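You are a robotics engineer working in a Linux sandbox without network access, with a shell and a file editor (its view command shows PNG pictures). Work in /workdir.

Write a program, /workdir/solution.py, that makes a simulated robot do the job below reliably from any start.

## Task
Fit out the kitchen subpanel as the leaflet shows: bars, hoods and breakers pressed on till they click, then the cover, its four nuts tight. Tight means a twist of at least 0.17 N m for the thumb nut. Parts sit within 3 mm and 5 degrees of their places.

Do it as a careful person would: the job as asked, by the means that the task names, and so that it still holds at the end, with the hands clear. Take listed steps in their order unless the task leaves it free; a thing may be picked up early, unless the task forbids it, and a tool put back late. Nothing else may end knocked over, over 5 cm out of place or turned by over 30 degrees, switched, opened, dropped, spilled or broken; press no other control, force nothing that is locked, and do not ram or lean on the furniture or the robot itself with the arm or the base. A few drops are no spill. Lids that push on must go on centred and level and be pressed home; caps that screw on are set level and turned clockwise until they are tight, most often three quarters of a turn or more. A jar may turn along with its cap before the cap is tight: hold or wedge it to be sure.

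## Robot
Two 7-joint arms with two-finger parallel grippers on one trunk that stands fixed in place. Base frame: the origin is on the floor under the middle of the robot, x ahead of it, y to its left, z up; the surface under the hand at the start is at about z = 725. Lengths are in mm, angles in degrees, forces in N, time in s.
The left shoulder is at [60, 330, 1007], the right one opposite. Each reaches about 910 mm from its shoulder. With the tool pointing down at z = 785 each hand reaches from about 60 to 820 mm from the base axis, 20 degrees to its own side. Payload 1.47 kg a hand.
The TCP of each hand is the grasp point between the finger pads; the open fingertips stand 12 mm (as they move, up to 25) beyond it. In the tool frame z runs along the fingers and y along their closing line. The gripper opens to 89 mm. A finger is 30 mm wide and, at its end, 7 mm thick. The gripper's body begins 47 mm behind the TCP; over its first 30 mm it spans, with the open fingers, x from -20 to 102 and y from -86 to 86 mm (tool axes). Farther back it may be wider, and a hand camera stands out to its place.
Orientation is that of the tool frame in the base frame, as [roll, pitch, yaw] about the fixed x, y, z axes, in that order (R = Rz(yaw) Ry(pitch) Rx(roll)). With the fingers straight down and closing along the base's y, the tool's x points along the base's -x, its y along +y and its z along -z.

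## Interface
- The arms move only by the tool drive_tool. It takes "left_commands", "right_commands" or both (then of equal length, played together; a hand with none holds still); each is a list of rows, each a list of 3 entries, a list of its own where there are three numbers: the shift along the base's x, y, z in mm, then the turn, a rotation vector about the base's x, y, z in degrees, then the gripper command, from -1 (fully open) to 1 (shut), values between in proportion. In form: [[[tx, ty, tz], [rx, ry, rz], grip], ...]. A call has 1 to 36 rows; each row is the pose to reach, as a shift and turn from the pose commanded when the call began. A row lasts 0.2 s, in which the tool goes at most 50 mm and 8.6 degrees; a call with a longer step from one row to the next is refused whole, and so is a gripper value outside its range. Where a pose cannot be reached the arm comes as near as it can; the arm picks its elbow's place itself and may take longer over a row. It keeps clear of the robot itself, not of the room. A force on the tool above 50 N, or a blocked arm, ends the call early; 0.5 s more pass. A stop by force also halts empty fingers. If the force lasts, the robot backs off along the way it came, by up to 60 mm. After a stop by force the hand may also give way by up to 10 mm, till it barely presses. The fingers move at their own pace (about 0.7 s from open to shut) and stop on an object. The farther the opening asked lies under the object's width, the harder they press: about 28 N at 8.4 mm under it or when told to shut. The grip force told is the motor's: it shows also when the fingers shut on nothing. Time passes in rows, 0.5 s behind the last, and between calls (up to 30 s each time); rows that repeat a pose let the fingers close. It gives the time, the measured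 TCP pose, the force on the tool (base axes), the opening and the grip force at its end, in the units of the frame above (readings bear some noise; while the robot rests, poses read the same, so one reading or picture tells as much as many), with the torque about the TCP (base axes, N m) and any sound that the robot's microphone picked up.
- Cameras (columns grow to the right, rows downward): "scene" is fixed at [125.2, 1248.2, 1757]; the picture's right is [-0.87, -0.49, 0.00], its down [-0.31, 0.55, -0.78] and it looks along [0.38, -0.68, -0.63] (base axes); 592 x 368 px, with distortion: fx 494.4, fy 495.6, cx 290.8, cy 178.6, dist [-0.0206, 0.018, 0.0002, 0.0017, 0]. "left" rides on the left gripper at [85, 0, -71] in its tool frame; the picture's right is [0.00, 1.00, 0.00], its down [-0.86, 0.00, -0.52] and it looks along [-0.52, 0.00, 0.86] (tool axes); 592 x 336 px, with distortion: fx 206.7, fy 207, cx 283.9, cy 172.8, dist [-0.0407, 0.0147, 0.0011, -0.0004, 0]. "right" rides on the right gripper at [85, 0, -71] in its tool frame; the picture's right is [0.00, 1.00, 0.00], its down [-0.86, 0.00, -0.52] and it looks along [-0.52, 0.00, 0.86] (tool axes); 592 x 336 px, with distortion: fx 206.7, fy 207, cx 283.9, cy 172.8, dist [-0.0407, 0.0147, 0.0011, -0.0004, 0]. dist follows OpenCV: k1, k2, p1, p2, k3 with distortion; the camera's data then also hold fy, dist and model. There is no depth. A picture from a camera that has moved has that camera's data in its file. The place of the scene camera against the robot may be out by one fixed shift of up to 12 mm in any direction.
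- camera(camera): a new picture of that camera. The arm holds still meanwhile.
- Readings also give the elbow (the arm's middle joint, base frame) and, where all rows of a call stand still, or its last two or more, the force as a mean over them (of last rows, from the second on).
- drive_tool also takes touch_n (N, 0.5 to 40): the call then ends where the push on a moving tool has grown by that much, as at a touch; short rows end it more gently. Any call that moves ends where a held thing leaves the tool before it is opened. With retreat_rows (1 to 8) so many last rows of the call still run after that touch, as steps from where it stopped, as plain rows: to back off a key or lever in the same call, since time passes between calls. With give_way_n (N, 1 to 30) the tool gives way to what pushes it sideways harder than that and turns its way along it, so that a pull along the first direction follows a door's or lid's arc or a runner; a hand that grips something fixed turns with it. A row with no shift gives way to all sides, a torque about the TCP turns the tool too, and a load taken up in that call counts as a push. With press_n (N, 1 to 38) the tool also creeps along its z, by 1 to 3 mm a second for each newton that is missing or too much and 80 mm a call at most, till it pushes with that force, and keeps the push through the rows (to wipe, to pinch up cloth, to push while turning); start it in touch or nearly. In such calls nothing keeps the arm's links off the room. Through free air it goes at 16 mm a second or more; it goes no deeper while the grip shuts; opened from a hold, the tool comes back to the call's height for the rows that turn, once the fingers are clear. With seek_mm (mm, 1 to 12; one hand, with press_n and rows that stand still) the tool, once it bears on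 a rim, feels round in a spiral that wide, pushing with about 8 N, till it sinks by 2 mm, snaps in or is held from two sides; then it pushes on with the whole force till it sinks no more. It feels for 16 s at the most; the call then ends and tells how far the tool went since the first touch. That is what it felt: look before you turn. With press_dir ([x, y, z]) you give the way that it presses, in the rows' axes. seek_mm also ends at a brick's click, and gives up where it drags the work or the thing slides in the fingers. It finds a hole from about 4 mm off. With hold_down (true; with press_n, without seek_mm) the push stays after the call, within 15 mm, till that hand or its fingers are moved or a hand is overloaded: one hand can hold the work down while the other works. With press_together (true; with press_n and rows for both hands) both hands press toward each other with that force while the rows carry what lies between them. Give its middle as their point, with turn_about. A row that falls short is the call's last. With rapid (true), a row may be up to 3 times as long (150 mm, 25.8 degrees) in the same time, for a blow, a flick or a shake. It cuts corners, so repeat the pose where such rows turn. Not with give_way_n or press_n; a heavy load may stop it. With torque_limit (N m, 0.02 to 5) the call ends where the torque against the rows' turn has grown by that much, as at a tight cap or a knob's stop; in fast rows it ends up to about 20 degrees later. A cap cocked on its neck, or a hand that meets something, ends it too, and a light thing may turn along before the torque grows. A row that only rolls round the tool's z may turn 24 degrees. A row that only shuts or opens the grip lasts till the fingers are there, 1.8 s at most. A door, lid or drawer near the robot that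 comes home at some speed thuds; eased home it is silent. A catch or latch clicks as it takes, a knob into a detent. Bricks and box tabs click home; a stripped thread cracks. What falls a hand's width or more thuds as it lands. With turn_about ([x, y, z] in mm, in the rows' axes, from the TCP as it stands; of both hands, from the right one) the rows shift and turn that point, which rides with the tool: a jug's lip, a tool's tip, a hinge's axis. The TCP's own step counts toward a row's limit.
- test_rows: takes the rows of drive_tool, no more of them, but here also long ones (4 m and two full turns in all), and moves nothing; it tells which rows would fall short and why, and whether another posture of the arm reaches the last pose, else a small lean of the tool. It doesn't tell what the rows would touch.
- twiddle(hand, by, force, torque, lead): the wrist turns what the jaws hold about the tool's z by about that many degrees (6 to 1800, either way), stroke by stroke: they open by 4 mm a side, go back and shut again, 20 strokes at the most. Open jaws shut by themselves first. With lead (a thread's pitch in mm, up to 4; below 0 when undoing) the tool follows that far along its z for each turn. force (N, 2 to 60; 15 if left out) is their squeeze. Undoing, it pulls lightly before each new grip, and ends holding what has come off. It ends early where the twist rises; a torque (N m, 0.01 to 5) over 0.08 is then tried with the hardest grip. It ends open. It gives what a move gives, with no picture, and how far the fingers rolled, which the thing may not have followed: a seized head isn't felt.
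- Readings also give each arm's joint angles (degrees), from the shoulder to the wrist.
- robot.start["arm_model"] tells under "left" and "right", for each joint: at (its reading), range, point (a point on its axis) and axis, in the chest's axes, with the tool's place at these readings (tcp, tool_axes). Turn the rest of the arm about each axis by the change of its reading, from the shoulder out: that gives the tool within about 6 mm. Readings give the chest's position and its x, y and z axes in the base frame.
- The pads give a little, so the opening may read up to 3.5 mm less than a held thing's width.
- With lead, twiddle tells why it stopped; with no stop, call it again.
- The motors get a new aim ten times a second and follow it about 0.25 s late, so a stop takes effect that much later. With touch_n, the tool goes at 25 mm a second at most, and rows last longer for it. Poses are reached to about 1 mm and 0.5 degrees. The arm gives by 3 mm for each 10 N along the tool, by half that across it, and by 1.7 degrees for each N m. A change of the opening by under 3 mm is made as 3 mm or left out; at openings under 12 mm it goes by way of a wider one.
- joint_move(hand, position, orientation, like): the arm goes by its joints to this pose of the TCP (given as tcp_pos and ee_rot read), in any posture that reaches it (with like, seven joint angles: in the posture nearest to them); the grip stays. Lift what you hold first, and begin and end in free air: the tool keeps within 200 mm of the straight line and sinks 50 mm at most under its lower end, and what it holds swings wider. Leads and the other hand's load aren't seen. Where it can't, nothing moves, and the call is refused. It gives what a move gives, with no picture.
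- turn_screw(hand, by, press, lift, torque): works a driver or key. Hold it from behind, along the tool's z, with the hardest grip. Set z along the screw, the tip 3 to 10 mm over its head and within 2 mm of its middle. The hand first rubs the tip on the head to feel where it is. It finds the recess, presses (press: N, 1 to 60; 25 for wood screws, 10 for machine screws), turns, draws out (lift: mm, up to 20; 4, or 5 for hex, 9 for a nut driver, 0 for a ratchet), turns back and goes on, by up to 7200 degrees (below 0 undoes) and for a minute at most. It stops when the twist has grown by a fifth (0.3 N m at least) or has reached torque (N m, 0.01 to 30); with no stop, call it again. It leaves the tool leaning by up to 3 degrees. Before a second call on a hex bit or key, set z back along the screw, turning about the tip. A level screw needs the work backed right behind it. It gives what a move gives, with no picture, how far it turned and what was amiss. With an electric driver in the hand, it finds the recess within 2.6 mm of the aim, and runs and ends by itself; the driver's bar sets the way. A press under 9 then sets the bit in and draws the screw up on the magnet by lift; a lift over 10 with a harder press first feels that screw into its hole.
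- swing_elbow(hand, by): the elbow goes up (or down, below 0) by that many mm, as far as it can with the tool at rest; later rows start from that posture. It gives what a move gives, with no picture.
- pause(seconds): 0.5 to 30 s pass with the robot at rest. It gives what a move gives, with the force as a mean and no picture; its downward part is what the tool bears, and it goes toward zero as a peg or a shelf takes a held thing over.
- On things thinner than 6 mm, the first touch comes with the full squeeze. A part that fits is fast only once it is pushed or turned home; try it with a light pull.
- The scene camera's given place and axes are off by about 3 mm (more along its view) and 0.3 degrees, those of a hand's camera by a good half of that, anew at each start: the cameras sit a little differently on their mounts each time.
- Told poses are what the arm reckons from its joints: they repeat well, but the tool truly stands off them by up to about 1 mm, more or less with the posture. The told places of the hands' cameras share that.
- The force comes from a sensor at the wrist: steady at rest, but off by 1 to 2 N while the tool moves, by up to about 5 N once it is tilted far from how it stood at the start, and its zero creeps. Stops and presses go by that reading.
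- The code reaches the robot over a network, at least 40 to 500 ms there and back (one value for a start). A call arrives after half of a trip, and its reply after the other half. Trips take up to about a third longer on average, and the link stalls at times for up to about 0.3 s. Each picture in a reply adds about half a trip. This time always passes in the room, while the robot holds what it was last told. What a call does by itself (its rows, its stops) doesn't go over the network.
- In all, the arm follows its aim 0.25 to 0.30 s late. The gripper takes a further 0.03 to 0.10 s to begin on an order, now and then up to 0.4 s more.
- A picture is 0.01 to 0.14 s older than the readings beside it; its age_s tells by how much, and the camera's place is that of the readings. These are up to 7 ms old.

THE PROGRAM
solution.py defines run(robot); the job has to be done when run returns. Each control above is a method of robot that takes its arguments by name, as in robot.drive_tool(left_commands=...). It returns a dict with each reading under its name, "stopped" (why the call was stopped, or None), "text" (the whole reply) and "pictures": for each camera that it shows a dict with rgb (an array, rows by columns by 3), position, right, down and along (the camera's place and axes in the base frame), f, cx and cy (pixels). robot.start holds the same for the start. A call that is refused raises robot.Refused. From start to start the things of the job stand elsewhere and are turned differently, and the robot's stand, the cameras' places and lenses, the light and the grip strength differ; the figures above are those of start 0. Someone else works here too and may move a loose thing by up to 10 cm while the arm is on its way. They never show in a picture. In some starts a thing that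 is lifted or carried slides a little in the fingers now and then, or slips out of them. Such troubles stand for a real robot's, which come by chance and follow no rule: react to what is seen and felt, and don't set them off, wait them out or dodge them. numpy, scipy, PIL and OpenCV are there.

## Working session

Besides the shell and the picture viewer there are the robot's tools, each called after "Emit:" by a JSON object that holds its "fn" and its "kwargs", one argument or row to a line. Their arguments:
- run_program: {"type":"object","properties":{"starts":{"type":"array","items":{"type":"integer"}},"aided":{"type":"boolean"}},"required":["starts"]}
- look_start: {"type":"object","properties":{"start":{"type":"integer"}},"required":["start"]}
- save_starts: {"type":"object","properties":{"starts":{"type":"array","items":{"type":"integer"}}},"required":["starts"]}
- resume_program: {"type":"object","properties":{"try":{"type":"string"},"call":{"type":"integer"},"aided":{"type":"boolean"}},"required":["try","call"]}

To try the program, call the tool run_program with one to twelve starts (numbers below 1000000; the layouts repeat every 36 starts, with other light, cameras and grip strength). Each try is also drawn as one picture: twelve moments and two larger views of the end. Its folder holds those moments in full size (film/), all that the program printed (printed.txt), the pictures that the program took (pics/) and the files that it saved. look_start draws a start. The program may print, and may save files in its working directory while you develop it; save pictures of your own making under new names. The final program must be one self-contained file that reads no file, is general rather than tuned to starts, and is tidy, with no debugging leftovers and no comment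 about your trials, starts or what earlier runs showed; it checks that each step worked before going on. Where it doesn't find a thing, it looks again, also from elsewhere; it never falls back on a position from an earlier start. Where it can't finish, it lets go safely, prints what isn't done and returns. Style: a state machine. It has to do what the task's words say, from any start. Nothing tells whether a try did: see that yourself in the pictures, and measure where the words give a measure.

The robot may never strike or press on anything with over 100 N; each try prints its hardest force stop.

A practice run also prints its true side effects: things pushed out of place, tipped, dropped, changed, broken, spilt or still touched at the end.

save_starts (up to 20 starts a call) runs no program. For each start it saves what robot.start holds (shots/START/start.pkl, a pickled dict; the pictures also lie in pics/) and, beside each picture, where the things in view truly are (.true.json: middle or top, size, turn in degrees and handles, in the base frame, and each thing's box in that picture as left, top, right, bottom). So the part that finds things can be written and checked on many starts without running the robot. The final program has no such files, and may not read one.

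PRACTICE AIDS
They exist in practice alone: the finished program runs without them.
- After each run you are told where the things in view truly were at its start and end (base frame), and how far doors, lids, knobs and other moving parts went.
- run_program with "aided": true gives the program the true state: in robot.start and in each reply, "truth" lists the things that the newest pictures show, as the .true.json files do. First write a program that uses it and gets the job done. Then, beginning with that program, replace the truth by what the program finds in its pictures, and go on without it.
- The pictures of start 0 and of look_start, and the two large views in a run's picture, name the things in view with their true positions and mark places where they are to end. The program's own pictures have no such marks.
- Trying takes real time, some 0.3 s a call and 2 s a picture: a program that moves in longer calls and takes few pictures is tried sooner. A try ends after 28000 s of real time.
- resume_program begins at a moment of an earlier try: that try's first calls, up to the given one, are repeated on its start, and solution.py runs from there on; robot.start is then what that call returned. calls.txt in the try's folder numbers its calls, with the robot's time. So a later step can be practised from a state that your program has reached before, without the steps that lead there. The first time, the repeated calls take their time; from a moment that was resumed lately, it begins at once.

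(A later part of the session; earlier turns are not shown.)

View /workdir/v/a.png

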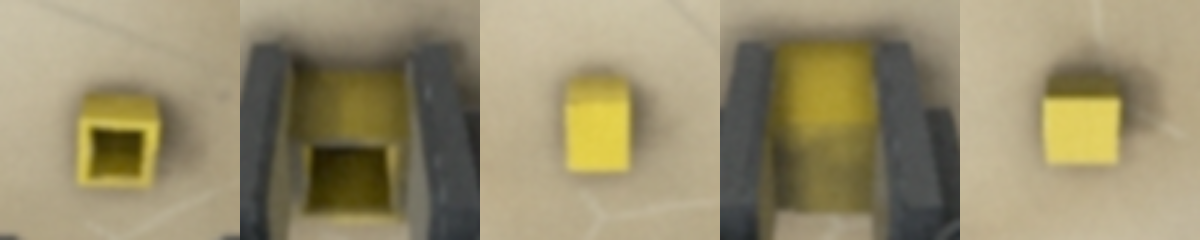

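```bash
cd /workdir && cat src/p1.py src/p2.py
```

```text
"""Fits out the kitchen subpanel as its leaflet shows.

Both hand cameras survey the bench and every thing is matched with a model of its shape. A state
machine then works through the leaflet: bars, hoods, breakers, cover, nuts. Parts that lie on their
side are righted by passing them from hand to hand, and the enclosure is pulled nearer where a seat
is out of reach. Lengths are in mm, angles in degrees, forces in N; poses are 4 x 4 matrices.
"""
import itertools
from dataclasses import dataclass, replace
from functools import cached_property

import cv2
import numpy as np
from scipy.spatial.transform import Rotation

BENCH = 725.0
WORK_AREA = np.array([[380.0, -520.0], [960.0, 880.0]])
HANDS = ("left", "right")
FULLY_OPEN = 88.8
X, Y, Z = np.eye(3)
inverse = np.linalg.inv
norm = np.linalg.norm


# ---------------------------------------------------------------- geometry

def frame(turn=(0, 0, 0), at=(0, 0, 0)):
    """Poses from rotation vectors and positions; both may be stacks."""
    turn, at = np.broadcast_arrays(np.asarray(turn, float), np.asarray(at, float))
    pose = np.tile(np.eye(4), turn.shape[:-1] + (1, 1))
    matrices = Rotation.from_rotvec(turn.reshape(-1, 3).copy(), degrees=True).as_matrix()
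    pose[..., :3, :3] = matrices.reshape(turn.shape + (3,))
    pose[..., :3, 3] = at
    return pose


def shift(at):
    return frame(at=at)


def raised(pose, height):
    return shift(np.multiply.outer(height, Z)) @ pose


def backed(tool, distance):
    return tool @ shift(np.multiply.outer(distance, -Z))


def spin(angle):
    return frame(np.multiply.outer(angle, Z))


def from_axes(x, z, at):
    pose = shift(at)
    pose[..., :3, :3] = np.stack(np.broadcast_arrays(x, np.cross(z, x), z), -1)
    return pose


def apply(pose, points):
    return np.asarray(points, float) @ pose[:3, :3].T + pose[:3, 3]


def turn_of(pose):
    return Rotation.from_matrix(pose[..., :3, :3]).as_rotvec(degrees=True)


def tilt_of(tool):
    """How far a tool leans from pointing straight down."""
    return np.degrees(np.arccos(np.clip(-tool[..., 2, 2], -1, 1)))


def unit(vector):
    return vector / np.maximum(norm(vector, axis=-1, keepdims=True), 1e-9)


def heading(vector):
    return np.degrees(np.arctan2(vector[..., 1], vector[..., 0]))


def wrap(angle):
    return (angle + 180) % 360 - 180


def ramp(value, zero, one):
    return np.clip((value - zero) / (one - zero), 0, 1)


def grid(*ranges):
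    return np.stack(np.meshgrid(*ranges, indexing="ij"), -1).reshape(-1, len(ranges)).astype(float)


def steps(reach, step):
    return np.arange(-(reach // step), reach // step + 1) * step


class Boxes:
    """A set of oriented boxes, for collisions and lines of sight."""

    CORNERS = grid((-1, 1), (-1, 1), (-1, 1))

    def __init__(self, poses=(), halves=()):
        self.poses = np.reshape(poses, (-1, 4, 4))
        self.halves = np.reshape(halves, (-1, 3))

    @classmethod
    def spanning(cls, spans):
        spans = np.array(spans, float)
        return cls(shift(spans.mean(2)), np.ptp(spans, axis=2) / 2)

    def __add__(self, other):
        return Boxes(np.concatenate([self.poses, other.poses]), np.concatenate([self.halves, other.halves]))

    def at(self, pose):
        return Boxes(pose @ self.poses, self.halves)

    def grown(self, margin):
        return Boxes(self.poses, np.maximum(self.halves + margin, 0))

    def corners(self):
        offsets = (self.CORNERS * self.halves[:, None]) @ self.poses[:, :3, :3].swapaxes(1, 2)
        return offsets + self.poses[:, None, :3, 3]

    def lowest(self, poses):
        """Height of the lowest corner for each of the poses."""
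        return (poses[..., 2, :3] @ self.corners().reshape(-1, 3).T).min(-1) + poses[..., 2, 3]

    def hide(self, eye, points):
        """Which of the points lie behind a box, seen from the eye."""
        local = inverse(self.poses).astype(np.float32)
        start = local[:, :3, :3] @ points.T.astype(np.float32) + local[:, :3, 3:]
        ray = (local[:, :3, :3] @ eye + local[:, :3, 3]).astype(np.float32)[..., None] - start
        ray[ray == 0] = 1e-6
        half = self.halves.astype(np.float32)[..., None]
        first, second = (-half - start) / ray, (half - start) / ray
        enter, leave = np.minimum(first, second).max(1), np.maximum(first, second).min(1)
        return ((leave > enter) & (leave > 0) & (enter < 1)).any(0)

    def gap(self, poses, other, enough=25.0):
        """Distance to the other boxes for each of the poses, by separating axes; negative in a collision."""
        poses = np.reshape(poses, (-1, 4, 4))
        result = np.full(len(poses), float(enough))
        into = inverse(other.poses)
        for box, half in zip(self.poses, self.halves):
            placed = poses @ box
            centres = np.einsum("bij,nj->nbi", into[:, :3], placed[:, :, 3])
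            n, b = np.nonzero((np.abs(centres) - other.halves).max(2) < norm(half) + enough)
            axes = (into[b, :3, :3] @ placed[n, :3, :3]).swapaxes(1, 2)
            fixed = np.broadcast_to(np.eye(3), axes.shape)
            lines = np.concatenate([axes, fixed, np.cross(axes[:, :, None], fixed[:, None]).reshape(-1, 9, 3)], 1)
            apart = (np.abs(lines @ centres[n, b, :, None]) - np.abs(lines) @ other.halves[b, :, None])[..., 0]
            apart -= np.abs(lines @ axes.swapaxes(1, 2)) @ half
            length = norm(lines, axis=2)
            np.minimum.at(result, n, np.where(length > 0.05, apart / (length + 1e-9), -np.inf).max(1))
        return result


def fingertip(opening):
    """How far the fingertips stand beyond the TCP."""
    return np.sqrt(55 ** 2 - (opening / 2 - 9) ** 2) - 30


def gripper(opening, wide=None):
    """The hand's boxes in the tool frame; with `wide`, all that it sweeps as it opens that far."""
    wide = opening if wide is None else min(wide, FULLY_OPEN)
    inner, outer, tip, back = opening / 2, wide / 2, fingertip(opening), fingertip(wide)
    spans = [((-26, 26), (-50, 50), (-85, -47)), ((-38, 38), (-51, 51), (-150, -85)),
             ((-57, -38), (-22, 22), (-133, -84)), ((70, 106), (-16, 16), (-97, -59)),
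             ((30, 80), (-8, 8), (-128, -82)), ((-50, 50), (-50, 50), (-200, -150)),
             ((-100, 100), (-100, 100), (-300, -205))]
    for side in (1, -1):
        spans += [((-15, 15), (side * inner, side * (outer + 7.5)), (back - 40, tip)),
                  ((-12, 12), (side * (inner + 7), side * (outer + 13)), (back - 40, tip - 11)),
                  ((-18, 18), (side * (inner + 2), side * (outer + 22)), (-50, tip - 37)),
                  ((-12, 12), (side * (inner + 2), side * min(outer + 43, 87)), (-85, tip - 54))]
    return Boxes.spanning(spans)


# ---------------------------------------------------------------- the things of the job

COLOURS = ("black", "grey", "dull", "metal", "green", "yellow", "brass", "blue", "red", "wood")
UPRIGHT, UPSIDE_DOWN = (0, 0, 0), (180, 0, 0)
X_DOWN, X_UP, Y_UP, Y_DOWN = (0, 90, 0), (0, -90, 0), (90, 0, 0), (-90, 0, 0)


@dataclass
class Solid:
    """A box or an upright cylinder. `edges` tells which of its edges show well: all, upper, top or none."""
    x: tuple
    y: tuple
    z: tuple
    colour: str = None
    edges: str = "all"
    weight: float = 1.0
    round: bool = False

    @property
    def span(self):
        return np.sort(np.array([self.x, self.y, self.z], float))

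    @property
    def flat(self):
        return np.ptp(self.z) < 0.5

    def holds(self, points):
        low, high = self.span.T
        inside = ((points > low) & (points < high)).all(1)
        if self.round:
            inside &= norm(points[:, :2] - (low + high)[:2] / 2, axis=1) < (high - low)[0] / 2
        return inside


@dataclass
class Pinch:
    """Two faces to hold a thing by: their axis, their places on it, and points to aim the fingertips at.

    lean: how far the hand may lean while it fits the thing, if the pinch serves for that.
    """
    axis: int
    span: tuple
    aims: list
    lean: float = -1


@dataclass
class Grasp:
    """The tool's pose in a thing's frame, and the thing's width between the fingers."""
    pose: np.ndarray
    width: float
    cost: float = 0.0
    fits: bool = False


def about(middle, half):
    return middle - half, middle + half


def peg(x, y, radius, z, colour=None, edges="top", weight=1.0):
    return Solid(about(x, radius), about(y, radius), z, colour, edges, weight, True)


def cells(low, high, step):
    count = max(1, round((high - low) / step))
    return low + (np.arange(count) + 0.5) * (high - low) / count


class Shape:
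    """A model of solids with its origin in the middle of its foot.

    rests: the turns in which it can lie; symmetry: how often it repeats round its z; colour: its main
    colour; push: the height at which fingertips press it home, and their opening.
    """

    DIRECTIONS = np.stack([np.cos(2.39996 * np.arange(120)), np.sin(2.39996 * np.arange(120)), np.zeros(120)], 1)
    DIRECTIONS[:, 2] = np.tan(np.arcsin(cells(-1, 1, 2 / 120)))
    DIRECTIONS /= norm(DIRECTIONS, axis=1)[:, None]

    def __init__(self, name, colour, solids, step, rests=(UPRIGHT,), symmetry=1, pinches=(), push=None):
        self.name, self.colour, self.solids, self.step = name, colour, solids, step
        self.symmetry, self.pinches, self.push = symmetry, pinches, push
        bodies = [solid for solid in solids if not solid.flat]
        self.boxes = Boxes.spanning([solid.span for solid in bodies])
        slimming = [np.ptp(solid.x) * 0.11 * solid.round * (X + Y) + 0.15 for solid in bodies]
        self.cores = self.boxes.grown(-np.array(slimming))
        spans = np.array([solid.span for solid in solids if solid.colour])
        self.bounds = Boxes.spanning([np.stack([spans[..., 0].min(0), spans[..., 1].max(0)], 1)])
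        self.middle = self.bounds.poses[0, :3, 3]
        self.radius = norm(self.bounds.halves)
        self.rests = frame(rests) @ shift(-self.middle)
        self.rests[:, 2, 3] += BENCH - self.bounds.lowest(self.rests)
        self.turns = spin(np.arange(symmetry) * 360 / symmetry)

    def holds(self, points):
        return np.any([solid.holds(points) for solid in self.solids], 0)

    def settled(self, pose):
        """The pose with the shape resting on the bench."""
        rest = self.rests[(self.rests[:, 2, :3] @ pose[2, :3]).argmax()]
        turn = pose @ inverse(rest)
        angle = heading(turn[:2, 0] + turn[1::-1, 1] * (1, -1))
        return frame(angle * Z, apply(pose, self.middle) * (X + Y)) @ rest

    def joined(self, part, at):
        """This shape with a part fitted at a place."""
        solids = [replace(solid, x=at[0] + solid.span[0], y=at[1] + solid.span[1], z=at[2] + solid.span[2])
                  for solid in part.solids]
        return Shape(self.name, part.colour if part.radius > 100 else self.colour, self.solids + solids, self.step)

    @cached_property
    def grasps(self):
        """The ways to hold it, from all sides of each pinch."""
        grasps = []
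        for pinch in self.pinches:
            width, across = np.ptp(pinch.span), np.eye(3)[pinch.axis]
            first = from_axes(np.cross(across, np.roll(across, 1)), np.roll(across, 1), (0, 0, 0))
            turns = frame(np.multiply.outer(np.arange(0, 360, 15), across)) @ first
            poses = np.array([shift(aim + across * (np.mean(pinch.span) - across @ aim)) @ backed(turns @ spin(flip), back)
                              for aim in pinch.aims for flip in (0, 180)
                              for back in fingertip(width) - np.array([-4, 0, 4, 7])]).reshape(-1, 4, 4)
            pads = [grid(steps(14, 2), [side * (width / 2 - 1.5)], fingertip(width) - np.arange(1.5, 32, 2))
                    for side in (1, -1)]
            for pose in poses[gripper(width + 3, width + 14).gap(poses, self.boxes) > 1.2]:
                touching = [pad[self.holds(apply(pose, pad))] for pad in pads]
                area = 4 * min(map(len, touching))
                if area >= 70:
                    lever = norm((apply(inverse(pose), self.middle) - touching[0].mean(0))[[0, 2]])
                    cost = 250 / area + lever / 25 + abs(touching[0][:, 0].mean()) / 10
                    grasps.append(Grasp(pose, width, cost, tilt_of(pose) < pinch.lean + 0.5))
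        return grasps

    @cached_property
    def skin(self):
        """Samples of the surface: points, normals, colours, and their area as seen from each direction."""
        rows = []
        for solid in filter(lambda solid: solid.colour, self.solids):
            span = solid.span
            size = np.ptp(span, axis=1)
            step = min(self.step, np.sort(size)[1] / 2) if solid.weight > 1 else self.step
            tail = solid.weight, COLOURS.index(solid.colour)
            for axis, side in itertools.product(range(3), (0, 1)):
                if (solid.flat and (axis, side) != (2, 1)) or (solid.round and axis < 2):
                    continue
                points = grid(*[span[k, side:side + 1] if k == axis else cells(*span[k], step) for k in range(3)])
                normal, area = np.eye(3)[axis] * (2 * side - 1), size.prod() / size[axis] / len(points)
                rows += [(*point, *normal, area, *tail) for point in points[solid.holds(points - 0.01 * normal)]]
            if solid.round and not solid.flat:
                wall = grid(cells(0, 2 * np.pi, 2 * step / size[0]), cells(*span[2], step))
                for angle, z in wall:
                    normal = np.array([np.cos(angle), np.sin(angle), 0])
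                    point = span.mean(1) * (X + Y) + normal * size[0] / 2 + z * Z
                    rows.append((*point, *normal, np.pi * size[0] * size[2] / len(wall), *tail))
        rows = np.array(rows, np.float32)
        rows = rows[~self.holds(rows[:, :3] + 0.05 * rows[:, 3:6])]
        points, normals = rows[:, :3], rows[:, 3:6]
        visible = np.array([~self.cores.hide(1e4 * direction, points) | (normals @ direction < 0.15)
                            for direction in self.DIRECTIONS])
        return points, normals, rows[:, 8], visible * rows[:, 6] * rows[:, 7]

    @cached_property
    def edges(self):
        """Samples of the edges: points and directions."""
        points, directions, step = [], [], self.step / 2
        for solid in filter(lambda solid: solid.edges != "none", self.solids):
            span = solid.span
            if solid.round:
                radius = np.ptp(solid.x) / 2
                angle = cells(0, 2 * np.pi, min(0.5, step / radius))
                out = np.stack([np.cos(angle), np.sin(angle), 0 * angle], 1)
                for z in span[2] if solid.edges == "all" else span[2, 1:]:
                    points.append(span.mean(1) * (X + Y) + radius * out + z * Z)
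                    directions.append(np.cross(Z, out))
                continue
            for axis, ends in itertools.product(range(3), itertools.product((0, 1), (0, 1))):
                across = [k for k in range(3) if k != axis]
                top = axis < 2 and ends[1]
                wanted = top or solid.edges == "all" or (solid.edges == "upper" and axis == 2)
                if not wanted or (solid.flat and not top) or np.ptp(span[axis]) < 4:
                    continue
                line = np.tile(cells(span[axis, 0] + 0.7, span[axis, 1] - 0.7, step)[:, None], 3)
                line[:, across] = span[across, ends]
                probes = Boxes.CORNERS[::2, :2] @ np.eye(3)[across] * 0.3
                line = line[solid.flat | (sum(self.holds(line + probe) for probe in probes) % 2 == 1)]
                points.append(line)
                directions.append(np.tile(np.eye(3)[axis], (len(line), 1)))
        return np.concatenate(points), np.concatenate(directions)


def breaker(name, colour, width, controls):
    side = about(0, width / 2)
    solids = [Solid(side, (-38, 38), (0, 46), colour), Solid(side, (-22, 22), (46, 58), colour), *controls]
    pinches = [Pinch(1, (-22, 22), [(x, 0, 52) for x in (0, -5, 5)], 30), Pinch(1, (-38, 38), [(0, 0, 14), (0, 0, 28)]),
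               Pinch(0, side, [(0, 0, 34)]), Pinch(2, (0, 46), [(0, -40, 0), (0, 40, 0)])]
    return Shape(name, colour, solids, 6, (UPRIGHT, X_UP, X_DOWN, Y_UP, Y_DOWN), 1, pinches, (46, 54))


def bar(name, colour, length, screws):
    half = length / 2
    solids = [Solid((-half, half), (-9, 9), (0, 14), colour), Solid((4 - half, half - 4), (-5, 5), (14, 21), "metal")]
    solids += [peg(x, 0, 2.9, (21, 22)) for x in cells(5 - half, half - 5, (length - 10) / screws)]
    solids += [Solid((6 - half, half - 6), (-4, 4), (21, 21.3), None, "none")]
    middle, ends = [(x, 0, 7) for x in (0, -12, 12)], [(x, 0, 7) for x in (8 - half, half - 8)]
    pinches = [Pinch(1, (-9, 9), middle, 15), Pinch(1, (-9, 9), ends), Pinch(1, (-5, 5), [(0, 0, 15.5)], 0),
               Pinch(2, (0, 22), middle[:1] + ends)]
    return Shape(name, colour, solids, 4, (UPRIGHT, Y_UP), 2, pinches, (22, 0))


def enclosure():
    solids = [Solid((-157.3, 157.3), (-102.3, 102.3), (0, 3), "dull", "none"),
              Solid((-130, 128), (-80, 10), (3, 15.5), "black", "none"),
              Solid((-100, 125), (-23, -3), (15.5, 17), "red", "none", 3)]
    for side in (1, -1):
        solids += [Solid((-160, 160), (side * 102.3, side * 105), (0, 65), "dull", "upper"),
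                   Solid((side * 157.3, side * 160), (-102.3, 102.3), (0, 65), "dull", "upper")]
    for x, y in STUDS:
        a, b = np.sign([x, y])
        solids += [Solid((a * 130, a * 157.3), (b * 74.5, b * 102.3), (62, 65), "grey", "top"), peg(x, y, 3, (65, 77.5))]
    for x, y in LUGS:
        solids += [Solid(about(x, 11), about(y, 11), (3, 35.5), "black", "none"),
                   Solid(about(x, 8), about(y, 8), (35.5, 50.5), "grey", "top")]
    for x, half, pins in POSTS:
        solids += [Solid(about(x, half), about(53, 9), (3, 34), "black", "top"),
                   peg(x - pins, 53, 3, (34, 43)), peg(x + pins, 53, 3, (34, 43))]
    solids += [Solid((-77.9, 125.3), about(y, 2.4), (3, 26), "dull", "top") for y in (7.7, -77.7)]
    solids += [Solid(about(slot(k), 0.8), about(-12.5, 8), (17, 31), "red", "top") for k in range(1, 9)]
    return Shape("enclosure", "black", solids, 12)


def cover():
    solids = [Solid((-160, 160), y, (0, 2), "grey", "top") for y in ((-105, -58.5), (-11.4, 105))]
    solids += [Solid(x, (-58.5, -11.4), (0, 2), "grey", "top") for x in ((-160, -79.6), (126.8, 160))]
    solids += [Solid((-35, 35), (7.5, 21.5), (2, 28), "black", "none", 2), Solid((-75, 75), (60, 80), (2, 2.2))]
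    solids += [peg(x, y, 3.6, (2, 2.1)) for x, y in STUDS]
    pinches = [Pinch(1, (7.5, 21.5), [(0, 0, 12)], 15), Pinch(0, (-35, 35), [(0, 14.5, 12)], 15)]
    return Shape("cover", "grey", solids, 12, pinches=pinches)


def slot(number):
    return -65.0 + 25.4 * (number - 1)


STUDS = [(-143, -88), (143, 88), (143, -88), (-143, 88)]
LUGS = [(-116, -11), (-116, -59)]
POSTS = [(-55, 50, 35), (65, 36, 22)]
LABEL = Solid((-9, 9), (-20, -11), (58, 58.2), "grey", "top", 2)
ENCLOSURE, COVER = enclosure(), cover()
LEAFLET = Shape("leaflet", "grey", [Solid((-211, 211), (0, 3), (0, 302), "grey"),
                                    Solid((-211, 211), (3, 150), (0, 302), None, "none")], 16, [(-30, 0, 0)])
NEUTRAL_BAR, GROUND_BAR = bar("neutral bar", "grey", 100, 8), bar("ground bar", "green", 72, 6)
SINGLE = breaker("single breaker", "black", 24.7, [Solid((-6, 6), (-9, -1), (58, 67), "blue", "all", 4), LABEL])
DOUBLE = breaker("double breaker", "black", 50.1, [Solid((-19, 19), (-9, -1), (58, 67), "red", "all", 4), LABEL])
GROUND_FAULT = breaker("ground fault breaker", "grey", 24.7, [
    Solid((-6, 6), (-9, -1), (58, 67), "black", "all", 4), Solid((-6.5, 6.5), (8, 17), (58, 60.5), "yellow", "top", 4)])
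HOOD = Shape("hood", "yellow", [Solid((-11.5, 11.5), (-11.5, 11.5), (0, 19), "yellow")], 4, (UPRIGHT, Y_UP), 4,
             [Pinch(1, (-11.5, 11.5), [(x, 0, 10) for x in (0, -7, 7)], 15), Pinch(2, (0, 19), [(0, 0, 0)])], (19, 0))
NUT = Shape("nut", "brass", [peg(0, 0, 12, (6, 16), "brass", "all"), peg(0, 0, 7, (0, 6), "brass", "none"),
                             peg(0, 0, 3.2, (16, 16.1))], 3, (UPRIGHT, Y_UP, UPSIDE_DOWN), 24,
            [Pinch(1, (-12, 12), [(0, 0, 11)], 0), Pinch(1, (-12, 12), [(7, 0, 11)])])

# The leaflet's steps: each part with the place of its foot in the enclosure.
STEPS = [
    [(NEUTRAL_BAR, (POSTS[0][0], 53, 34)), (GROUND_BAR, (POSTS[1][0], 53, 34))],
    [(HOOD, (x, y, 35.5)) for x, y in LUGS],
    [(DOUBLE, (slot(1.5), -35, 16))],
    [(GROUND_FAULT, (slot(k), -35, 16)) for k in (3, 6)],
    [(SINGLE, (slot(k), -35, 16)) for k in (4, 5, 7, 8)],
    [(COVER, (0, 0, 65))],
    [(NUT, (x, y, 67)) for x, y in STUDS],
]


@dataclass(eq=False)
class Thing:
    """A thing of the job, with its pose while that is known."""
    shape: Shape
    pose: np.ndarray = None

    @property
    def middle(self):
        return apply(self.pose, self.shape.middle)


def boxes_of(things, kind="boxes"):
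    return sum((getattr(thing.shape, kind).at(thing.pose) for thing in things if thing.pose is not None), Boxes())
```

```bash
cd /workdir && cat src/p3.py src/p4.py
```

```text
# ---------------------------------------------------------------- seeing

CELL = 3.0
CELLS = np.stack(np.meshgrid(*[np.arange(*span, CELL) for span in WORK_AREA.T], BENCH, indexing="ij"), -1)[:, :, 0]
LYING = (5, 5, 1, 0.05, 0.05, 5)


def sample(image, pixels):
    pixels = np.ascontiguousarray(pixels, np.float32)
    return cv2.remap(image, pixels, None, cv2.INTER_LINEAR)


class View:
    """One picture, freed of distortion. `wood` is the bench's warmth of colour in this camera, if known."""

    def __init__(self, picture, offset, hands, wood=None):
        lens = np.array([[picture["f"], 0, picture["cx"]], [0, picture["fy"], picture["cy"]], [0, 0, 1]])
        axes = Rotation.from_matrix(np.array([picture["right"], picture["down"], picture["along"]]).T).as_matrix()
        self.size = picture["rgb"].shape[1::-1]
        maps = cv2.initUndistortRectifyMap(lens, np.array(picture["dist"]), None, lens, self.size, cv2.CV_32FC1)
        rgb = cv2.remap(picture["rgb"].astype(np.float32), *maps, cv2.INTER_CUBIC, borderMode=cv2.BORDER_REPLICATE)
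        self.rgb = cv2.GaussianBlur(np.maximum(rgb, 0), (0, 0), 0.7)
        self.eye = np.array(picture["position"]) + offset
        self.matrix = lens @ np.c_[axes.T, -axes.T @ self.eye]
        self.hands, self.wood = hands, wood

    def project(self, points):
        """Pixels of the points; those behind the camera land outside the picture."""
        homogeneous = points @ self.matrix[:, :3].T + self.matrix[:, 3]
        depth = homogeneous[..., 2:]
        return np.where(depth > 5, homogeneous[..., :2] / np.maximum(depth, 5), -1e3)

    def shows(self, points, border=6):
        pixels = self.project(points)
        return ((pixels > border) & (pixels < np.subtract(self.size, border))).all(-1)

    def free_of(self, boxes):
        """A mask of the pixels that neither these boxes nor the hands cover."""
        mask = np.ones(self.size[::-1], np.float32)
        for corners in (boxes.grown(1) + self.hands).corners():
            points = np.linspace(corners[:, None], corners[None], 5).reshape(-1, 3)
            points = points[points @ self.matrix[2, :3] + self.matrix[2, 3] > 20]
            if len(points) > 2:
                cv2.fillConvexPoly(mask, cv2.convexHull(self.project(points).round().astype(np.int32)), 0)
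        return mask

    @cached_property
    def bench(self):
        """The colour of the bench, which sets the white balance and the exposure."""
        points = grid(np.arange(430, 950, 6), np.arange(-380, 720, 6), [BENCH])
        rgb = sample(self.rgb, self.project(points[self.shows(points)])[None, :30000])[0] + 5
        warmth = np.log(rgb[:, 0] / rgb[:, 2])
        wood = np.percentile(warmth, 80) if self.wood is None else self.wood
        return np.median(rgb[np.argsort(np.abs(warmth - wood))[:max(50, (np.abs(warmth - wood) < 0.12).sum())]], 0) - 5

    @cached_property
    def colours(self):
        """For each of COLOURS, how well each pixel fits it, from -1 to 1."""
        red, light, blue = np.log(self.rgb / self.bench + 0.04).transpose(2, 0, 1)
        red, blue = red - light, blue - light
        cool, tinted = blue - red, ramp(red, -0.3, -0.45)
        dull = ramp(cool, 0.12, 0.32) * (1 - tinted)
        gold = ramp(blue, -0.12, -0.28) * ramp(red, -0.22, -0.1) * ramp(red, 0.45, 0.3)
        vivid = ramp(blue - 0.3 * light, -0.45, -0.7)
        fits = dict(black=ramp(light, -0.3, -0.55) * ramp(cool, 0.0, 0.2) * (1 - tinted),
                    grey=dull * ramp(light, -0.8, -0.45), dull=dull, metal=np.maximum(dull, ramp(light, 0.05, 0.25)),
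                    green=ramp(red, -0.14, -0.3) * ramp(blue + 0.3 * red, 0.2, 0.05) * ramp(blue - red / 2, -0.12, 0.0),
                    yellow=gold * (0.55 + 0.45 * vivid), brass=gold * (1 - 0.45 * vivid),
                    blue=ramp(cool, 0.55, 0.8) * ramp(blue, 0.3, 0.45), red=ramp(red, 0.1, 0.35) * ramp(light, -0.1, -0.35),
                    wood=ramp(np.abs(cool + 0.02), 0.25, 0.15) * ramp(red, -0.2, -0.12))
        return 2 * np.stack([fits[colour] for colour in COLOURS]).astype(np.float32) - 1

    @cached_property
    def slopes(self):
        """The structure tensor of the picture, and a gain that evens out dark and light."""
        dx, dy = (cv2.Sobel(self.rgb, cv2.CV_32F, *order) / 8 for order in ((1, 0), (0, 1)))
        gain = 7 / np.sqrt(cv2.GaussianBlur(self.rgb.mean(2), (0, 0), 2) + 12)
        return np.stack([(dx * dx).sum(2), 2 * (dx * dy).sum(2), (dy * dy).sum(2), gain], -1)

    def contrast(self, pixels, normals):
        """Strength of the picture's edges across the normals at pixels[..., n, :], and the gain there."""
        xx, xy, yy, gain = np.moveaxis(sample(self.slopes, pixels), -1, 0)
        x, y = normals.T.astype(np.float32)
        return np.sqrt(np.maximum(xx * x * x + xy * x * y + yy * y * y, 0)), gain


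def varied(pose, pivot, axes, moves):
    """The pose after each of the moves: a shift along the axes and a turn about them through the pivot."""
    return frame(moves[..., 3:] @ axes.T, pivot + moves[..., :3] @ axes.T) @ shift(-pivot) @ pose


def level_moves(reach, step, angles):
    return grid(steps(reach, step), steps(reach, step), [0], [0], [0], angles)


class Matcher:
    """Finds poses in which a shape covers pixels of its own colours, leaving out what other things cover."""

    def __init__(self, views, others):
        self.views, self.others, self.maps = views, others, {}

    def evidence(self, view):
        if view not in self.maps:
            free = view.free_of(self.others)
            free[[0, -1]] = free[:, [0, -1]] = 0
            self.maps[view] = np.stack(np.broadcast_arrays(view.colours * free, free), -1)
        return self.maps[view]

    def best_views(self, point, most=4):
        views = [view for view in self.views if view.shows(point, -20) and not view.hands.hide(view.eye, point[None])[0]]
        return sorted(views, key=lambda view: norm(view.eye - point))[:most] or self.views[-1:]

    def score(self, shape, poses, views):
        """For each pose: the area that fits less the area that doesn't, the area seen, and the whole area."""
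        points, normals, colours, areas = shape.skin
        total = np.zeros((3, len(poses)))
        points4 = np.c_[points, np.ones(len(points), np.float32)].T
        for view in views:
            width, height = view.size
            eyes = np.einsum("nji,nj->ni", poses[:, :3, :3], view.eye - poses[:, :3, 3]).astype(np.float32)
            facing = np.maximum(eyes @ normals.T - (normals * points).sum(1), 0)
            facing /= np.sqrt((eyes ** 2).sum(1)[:, None] - 2 * eyes @ points.T + (points ** 2).sum(1))
            weights = facing * areas[((eyes - shape.middle) @ Shape.DIRECTIONS.T).argmax(1)]
            u, v, depth = ((view.matrix @ poses).astype(np.float32) @ points4).swapaxes(0, 1)
            depth = np.maximum(depth, 5)
            found = cv2.remap(self.evidence(view).reshape(-1, width, 2), np.clip(u / depth, 0, width),
                              np.clip(v / depth, 0, height - 1) + colours * height, cv2.INTER_LINEAR)
            total += (weights * found[..., 0]).sum(1), (weights * found[..., 1]).sum(1), weights.sum(1)
        return total / len(views)

    def climb(self, shape, pose, views, step):
        for _ in range(12):
            moves = level_moves(step, step, steps(1, 1) * np.degrees(step / max(shape.radius, 25)))
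            poses = varied(pose, apply(pose, shape.middle), np.eye(3), moves)
            best = self.score(shape, poses, views)[0].argmax()
            pose, step = poses[best], step if moves[best].any() else step / 2
            if step < 0.7:
                break
        return pose

    def guesses(self, shape, spot, views):
        """For each way of lying, the poses near a spot that fit the colours best."""
        step = max(shape.radius / 9, 3)
        for number, rest in enumerate(shape.rests):
            angles = np.arange(0, 360 / (1 if number else shape.symmetry), 15)
            poses = frame(np.multiply.outer(angles, Z), np.append(spot[:2], 0)) @ rest
            poses = (shift(level_moves(step, step, [0])[:, None, :3]) @ poses).reshape(-1, 4, 4)
            gains = self.score(shape, poses, views)[0]
            first = poses[gains.argmax()]
            unlike = norm(turn_of(poses @ inverse(first)), axis=1) > 100
            yield self.climb(shape, first, views, step)
            if unlike.any():
                yield self.climb(shape, poses[unlike][gains[unlike].argmax()], views, step)

    def recognise(self, shape, spot):
        """The pose near a spot that fits colours and edges best, with its merit; (0, None) if none does."""
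        views = self.best_views(np.append(spot[:2], BENCH + 15))
        poses = np.array(list(self.guesses(shape, spot, views)))
        gain, seen, whole = self.score(shape, poses, views)
        share, best = gain / np.maximum(seen, 0.4 * whole), (0, None)
        promise = np.sqrt(whole) * (share + 0.3)
        for k in np.flatnonzero((share > 0) & (promise > 0.65 * promise.max())):
            pose, met = align(shape, poses[k], views, self.others.grown(-0.5), LYING)
            if promise[k] * met > best[0] and (met > 0.4 or shape is LEAFLET):
                best = promise[k] * met, shape.settled(pose)
        return best

    def plan_view(self, colour, height):
        """A map of the work area, seen from above: how much of each cell at that height has the colour."""
        total = 0
        for view in self.views:
            points = CELLS + height * Z
            steepness = ramp(norm(points - view.eye, axis=2) / (view.eye[2] - BENCH), 2.4, 1.2)
            total += sample(self.evidence(view)[COLOURS.index(colour)], view.project(points)) * steepness[..., None]
        return total.sum(2) / (2 * total[..., 1] + 0.2)

    @cached_property
    def on_bench(self):
        return (self.plan_view("wood", 0) > 0.5).mean(0) > 0.1

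    def spots(self, shape, count):
        """Places on the bench where the shape's main colour gathers."""
        fits = self.plan_view(shape.colour, min(2 * shape.bounds.halves.min(), 25)) * self.on_bench
        blur = shape.radius / 3 / CELL
        fits = cv2.GaussianBlur(fits, (0, 0), blur) - cv2.GaussianBlur(fits, (0, 0), 4 * blur) * (shape.radius < 100)
        spots = []
        while len(spots) < count and fits.max() > 0.02:
            spots.append(CELLS.reshape(-1, 3)[fits.argmax()])
            fits[norm(CELLS - spots[-1], axis=2) < max(shape.radius * 0.8, 20)] = 0
        return spots


def align(model, pose, views, blockers, spread, axes=np.eye(3), tries=None):
    """Lays a model's edges on those in the views; gives the pose and the share of edges that were met.

    spread: how far the pose may be off, along and about the axes; tries: moves to compare first.
    """
    pivot, move, start, share = apply(pose, model.middle), np.zeros(6), pose, 0.0

    def visible(pose):
        points, directions = model.edges
        points, directions = apply(pose, points), directions @ pose[:3, :3].T
        for view in views:
            along = view.project(points + directions) - view.project(points)
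            index = np.flatnonzero(view.shows(points) & (norm(along, axis=1) > 0.25))
            index = index[~(blockers + view.hands + model.cores.at(pose)).hide(view.eye, points[index])]
            if len(index):
                yield view, index, along[index, ::-1] * (1, -1) / norm(along[index], axis=1)[:, None]

    if tries is not None:
        poses, merit = varied(pose, pivot, axes, tries), np.zeros(len(tries))
        for view, index, normals in visible(pose):
            points = model.edges[0][index] @ poses[:, :3, :3].swapaxes(1, 2) + poses[:, None, :3, 3]
            contrast = np.multiply(*view.contrast(view.project(points), normals))
            merit += (contrast / (contrast + 5)).sum(1)
        best = (merit * (1 - 0.02 * norm(tries / spread, axis=1))).argmax()
        move, start = tries[best], poses[best]
    for reach in (3, 2, 1.5, 1.5):
        rows, offsets = [], np.arange(-reach - 0.5, reach + 0.6, 0.5)
        for view, index, normals in visible(start):
            points = apply(start, model.edges[0][index])
            pixels = view.project(points)
            along = normals[:, ::-1] * (1, -1)
            across = pixels + offsets[:, None, None] * normals
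            profile, gain = np.mean([view.contrast(across + k * along, normals) for k in (-1, 0, 1)], 0)
            profile *= gain.mean(0)
            before, middle, after = profile[:-2], profile[1:-1], profile[2:]
            merit = ((middle >= before) & (middle > after)) * np.sqrt(middle) * np.exp(-(offsets[1:-1, None] / reach) ** 2)
            peak = merit.argmax(0), np.arange(len(index))
            bend = np.minimum(before[peak] - 2 * middle[peak] + after[peak], -1e-6)
            error = offsets[1:-1][peak[0]] + np.clip((before[peak] - after[peak]) / bend, -1, 1) / 4
            pull = np.stack([((view.project(points + axis / 10) - pixels) * normals).sum(1) * 10 for axis in np.eye(3)], 1)
            jacobian = np.c_[pull @ axes, np.radians(np.cross(points - apply(start, model.middle), pull) @ axes)]
            rows.append(np.c_[jacobian, error, ramp(middle[peak], 1.5, 8) * (merit[peak] > 0)])
        if not rows:
            return pose, 0.0
        rows, change, prior = np.concatenate(rows), np.zeros(6), 1 / np.square(spread)
        jacobian, error, trust = rows[:, :6], rows[:, 6], rows[:, 7]
        for _ in range(4):
            weights = trust / (1 + ((jacobian @ change - error) / (reach / 4)) ** 2) / 1.5
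            change = np.linalg.solve(jacobian.T @ (jacobian * weights[:, None]) + np.diag(prior),
                                     jacobian.T @ (weights * error) - prior * move)
        move = move + change
        start = varied(pose, pivot, axes, move)
        share = np.mean((np.abs(jacobian @ change - error) < 0.7) * ramp(trust, 0, 0.3))
    return start, share


def detect(missing, known, views):
    """Gives a pose to those of the missing things that the views show beside the known ones."""
    large = [thing for thing in missing if thing.shape.radius > 100]
    for group in [[thing] for thing in large] + [[thing for thing in missing if thing not in large]]:
        for _ in range(5):
            wanted = [thing for thing in group if thing.pose is None]
            matcher, candidates = Matcher(views, boxes_of(known + missing)), []
            for shape in dict.fromkeys(thing.shape for thing in wanted):
                alike = sum(thing.shape.colour == shape.colour for thing in wanted)
                found = [matcher.recognise(shape, spot) for spot in matcher.spots(shape, alike + 3)]
                candidates += [(merit, shape, pose) for merit, pose in found if merit]
            taken, waiting = [], set()
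            for _, shape, pose in sorted(candidates, key=lambda entry: -entry[0]):
                open_ones = [thing for thing in wanted if thing.shape is shape and thing.pose is None]
                if not open_ones or shape in waiting:
                    continue
                gap = shape.boxes.gap(pose, boxes_of(taken))[0]
                if gap > 8 and shape.boxes.gap(pose, boxes_of(known + missing))[0] > -8:
                    open_ones[0].pose = pose
                    taken.append(open_ones[0])
                elif gap > -12:
                    waiting.add(shape)
            if not taken:
                break


class OpenFingers:
    """The outline of the open fingers in the tool frame, which shows where a hand's camera truly sits."""

    LINES = np.array([[(15, 46.3, 10.15), (15, 50.3, 10.15)], [(10, 44.4, 10.15), (-10, 44.4, 10.15)],
                      [(-14.27, 44.4, 4.5), (-14.27, 44.4, -21.5)], [(15, 52.05, 8.5), (15, 52.05, -0.5)],
                      [(15, 52.56, -5.5), (15, 53.11, -20.5)]])
    LINES = np.concatenate([LINES, LINES * (1, -1, 1)])
    WAYS = LINES[:, 1] - LINES[:, 0]
    edges = np.linspace(LINES[:, 0], LINES[:, 1], 8).reshape(-1, 3), np.tile(WAYS / norm(WAYS, axis=1)[:, None], (8, 1))
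    middle, cores = np.zeros(3), Boxes()

    @classmethod
    def camera_offset(cls, picture, tool):
        tries = grid(steps(5, 1), steps(4, 1), steps(5, 1), [0], [0], [0])
        view = View(picture, np.zeros(3), Boxes())
        pose, _ = align(cls, tool, [view], Boxes(), (3, 3, 3, 0.01, 0.01, 0.01), tool[:3, :3], tries)
        return (inverse(pose) @ tool)[:3, 3]


# ---------------------------------------------------------------- the hands

CARRY_HEIGHT = BENCH + 100
PLAY = 12


class Setback(Exception):
    """A step did not work: the hands withdraw and the bench is surveyed anew."""


def upright_tool(at, camera_side=0.0, lean=0.0):
    """The tool pointing down with its camera toward a heading, and leaning toward the camera."""
    return shift(at) @ spin(camera_side) @ frame((180, 0, 0)) @ frame((0, lean, 0))


def subdivided(poses, step=40.0, turn=7.5):
    """Poses along a path, after its first, that are no farther apart than a step and a turn."""
    poses = np.asarray(poses)
    turns = turn_of(poses[1:] @ inverse(poses[:-1]))
    shifts = np.diff(poses[:, :3, 3], axis=0)
    lengths = np.maximum(norm(shifts, axis=1) / step, norm(turns, axis=1) / turn) + 1e-6
    marks = np.append(0, lengths.cumsum())
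    along = np.interp(np.linspace(0, marks[-1], int(marks[-1]) + 2)[1:], marks, np.arange(len(marks)))
    index = np.minimum(along.astype(int), len(turns) - 1)
    part = (along - index)[:, None]
    result = frame(turns[index] * part) @ poses[index]
    result[:, :3, 3] = poses[index, :3, 3] + shifts[index] * part
    return result


class Hand:
    """One arm with its gripper and camera. Both hands share the robot's latest readings."""

    def __init__(self, robot, name, readings):
        self.robot, self.name, self.readings = robot, name, readings
        self.side = 1 if name == "left" else -1
        self.shoulder = np.add(readings["chest position"], (60, self.side * 330, 0))
        self.home = upright_tool((400, 40 + self.side * 540, 940))
        self.other = self.load = self.grasp = self.wood = None
        self.command, self.clicks, self.offset = -1.0, 0, np.zeros(3)

    def reading(self, name):
        return np.array(self.readings[f"{self.name}_{name}"], float)

    @property
    def pose(self):
        pose = shift(self.reading("tcp_pos"))
        pose[:3, :3] = Rotation.from_euler("xyz", self.reading("ee_rot"), degrees=True).as_matrix()
        return pose

    @property
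    def body(self):
        """The boxes of the hand and its load, in the tool frame."""
        load = self.load.shape.boxes.at(inverse(self.grasp.pose)) if self.load else Boxes()
        return gripper(self.reading("opening")) + load

    def call(self, control, **arguments):
        reply = getattr(self.robot, control)(**arguments)
        self.readings.update(reply)
        heard = str(reply.get("heard"))
        self.clicks += heard.count("snap") + heard.count("click") - heard.count("pop")
        if self.load:
            self.load.pose = self.pose @ inverse(self.grasp.pose)
        return reply

    def hold(self, thing, grasp):
        self.load, self.grasp = thing, grasp
        thing.pose = self.pose @ inverse(grasp.pose)

    def holds(self, width):
        return -4.5 < self.reading("opening") - width < 3

    # The arm is reckoned as lying in the plane of its shoulder and the tool's axis.

    def outward(self, at, axis):
        line = at - self.shoulder
        return line - (line * axis).sum(-1, keepdims=True) * axis

    def roll(self, tools):
        outward = self.outward(tools[..., :3, 3], tools[..., :3, 2])
        return -heading(np.einsum("...i,...ij->...j", outward, tools[..., :3, :3]))

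    def strain(self, tools):
        """How awkward the tool's poses are for the arm; infinite out of reach."""
        at, axis = tools[..., :3, 3], tools[..., :3, 2]
        across, along = norm(self.outward(at, axis), axis=-1), ((at - self.shoulder) * axis).sum(-1)
        wrist, roll, tilt = np.hypot(across - 76, along - 247), np.abs(self.roll(tools)), tilt_of(tools)
        strain = 3 * ramp(wrist, 590, 636) ** 2 + 3 * ramp(wrist, 360, 260) ** 2 + 3 * ramp(across, 330, 170)
        strain += roll / 200 + 3 * ramp(roll + tilt / 2, 110, 165) + (tilt / 30) ** 2
        fine = (wrist < 636) & (wrist > 260) & (across > 170) & (roll + tilt / 2 < 165) & (tilt < 62)
        return np.where(fine, strain, np.inf)

    def between(self, start, goal):
        """Poses from one to the other, along which the wrist stays within its range."""
        part = np.linspace(0, 1, 25)[:, None]
        at, axis = ((1 - part) * start[:3, k] + part * goal[:3, k] for k in (3, 2))
        first = self.roll(start)
        if abs(first) > 140 and np.allclose(start, self.pose):
            wrist = -self.side * self.reading("joint angles")[6]
            first = wrist + wrap(first - wrist)
        axis = unit(axis)
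        return from_axes(unit(self.outward(at, axis)), axis, at) @ spin(np.linspace(first, self.roll(goal), 25))

    def route(self, start, goal, obstacles):
        """A path that rises over the things on the bench and keeps off the obstacles, as a list of legs."""
        body, middle = self.body, (start[:3, 3] + goal[:3, 3]) / 2
        needed = min(15, body.gap([start, goal], obstacles).min() - 1)
        for detour in (None, (500, middle[1], middle[2]), (470, self.side * 330, 900)):
            stops = [start, goal]
            if detour is not None:
                stops[1:1] = [self.moved(start, detour), self.moved(goal, detour)]
            path = np.concatenate([self.between(first, second) for first, second in zip(stops, stops[1:])])
            path = raised(path, np.maximum(CARRY_HEIGHT - body.lowest(path), 0))
            if body.gap(path, obstacles).min() > needed:
                legs = [[start, path[0]], path, [path[-1], goal]]
                return [leg for leg in legs if not np.allclose(leg[0], leg[-1], atol=1e-3) or leg is path]
        raise Setback(f"no free way for the {self.name} hand")

    def moved(self, tool, at):
        """The tool at another place, with the same roll and lean."""
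        return from_axes(unit(self.outward(np.array(at), tool[:3, 2])), tool[:3, 2], at) @ spin(self.roll(tool))

    def rows(self, start, poses):
        rows, last = [], np.zeros(3)
        for pose, turn in zip(poses, turn_of(poses @ inverse(start))):
            last = min(turn, turn - 360 * unit(turn), key=lambda vector: norm(vector - last))
            rows.append([(pose[:3, 3] - start[:3, 3]).tolist(), last.tolist(), self.command])
        return {f"{self.name}_commands": rows}

    def can_reach(self, *goals):
        """Whether the robot says that the tool can go to these poses, one after the other."""
        stops = [self.pose, *goals]
        path = np.concatenate([self.between(first, second)[3::3] for first, second in zip(stops, stops[1:])])
        return f"{self.name} hand would fall short" not in self.robot.test_rows(**self.rows(stops[0], path))

    def drive(self, poses, **options):
        """Follows the poses; tells why it was stopped, if it was."""
        start = self.pose
        for first in range(0, len(poses), 36):
            stopped = self.call("drive_tool", **self.rows(start, poses[first:first + 36]), **options)["stopped"]
            if stopped:
                return stopped
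            start = poses[first:first + 36][-1]
        return None

    def follow(self, legs, step=40.0):
        """Moves through free air, with a rest at each corner and a short last step, on which the arm lands precisely."""
        goal = legs[-1][-1]
        poses = np.concatenate([[self.pose]] + [np.concatenate([subdivided(leg, step), leg[-1:]]) for leg in legs])[:-1]
        stopped = self.drive(np.concatenate([poses[1:-1], subdivided(poses[-2:], 6, 1.5)[-2:]]))
        if stopped or norm(self.pose[:3, 3] - goal[:3, 3]) > 15 or norm(turn_of(self.pose @ inverse(goal))) > 5:
            raise Setback(f"the {self.name} hand fell short: {stopped}")

    def unwind(self):
        """Takes the hand home by the arm's joints, into the plainest posture."""
        at = self.home[:3, 3]
        like = [-self.side * heading(at - self.shoulder), -15, 0, 130, 0, 60, -self.side * float(self.roll(self.home))]
        angles = Rotation.from_matrix(self.home[:3, :3]).as_euler("xyz", degrees=True)
        self.call("joint_move", hand=self.name, position=at.tolist(), orientation=angles.tolist(), like=like)

    def move(self, goal):
        self.follow([[self.pose, goal]], 25.0)

    def feel(self, *path, force=4.0):
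        """Moves slowly along the path, up to a touch; tells whether there was one."""
        return bool(self.drive(subdivided([self.pose, *path], 4.8), touch_n=force))

    def stay(self, rows=1, **options):
        return self.drive(np.tile(self.pose, (rows, 1, 1)), **options)

    def aim_fingers(self, opening):
        """Sets the opening that the fingers take on during the next move."""
        self.command = float(np.clip(1 - 2 * opening / FULLY_OPEN, -1, 1))

    def set_fingers(self, opening):
        self.aim_fingers(opening)
        self.stay()

    def let_go(self, play=PLAY):
        width, self.load = self.grasp.width, None
        self.set_fingers(width + play)

    def bear(self, force, rows=5, **options):
        """Presses straight down with a force, giving way sideways."""
        return self.stay(rows, press_n=force, press_dir=[0, 0, -1], **(options or {"give_way_n": 1}))

    def press(self, force, clicks):
        """Presses down until there have been that many clicks or up to the force, and eases off again."""
        for target in (12, 22, 30, 38):
            if self.clicks < clicks:
                self.bear(min(force, target))
        for _ in range(5):
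            push = self.reading("contact_force")[2]
            if self.clicks >= clicks or push > force - 3:
                break
            self.drive(np.tile(raised(self.pose, -0.2 * (force - push) - 0.6), (2, 1, 1)))
        self.ease()

    def ease(self):
        """Lets a push on the work die away, slowly enough to give way sideways."""
        for target in np.arange(min(self.reading("contact_force")[2] - 9, 38), 3, -9):
            self.bear(float(target), 2)
        self.bear(1.5, 4)

    def picture(self):
        return self.call("camera", camera=self.name)["pictures"][self.name]

    def view(self, picture, tool, hands):
        distance = (np.abs((inverse(hands.poses) @ np.append(picture["position"], 1))[:, :3]) - hands.halves).max(1)
        hands = Boxes(hands.poses[distance > 12], hands.halves[distance > 12])
        return View(picture, tool[:3, :3] @ self.offset, hands, self.wood)

    def shoot(self):
        """A picture, with the tool's pose and the boxes of both hands at that moment."""
        picture = self.picture()
        return picture, self.pose, sum((gripper(hand.reading("opening")).at(hand.pose) for hand in (self, self.other)), Boxes())

    def look(self):
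        return self.view(*self.shoot())
```

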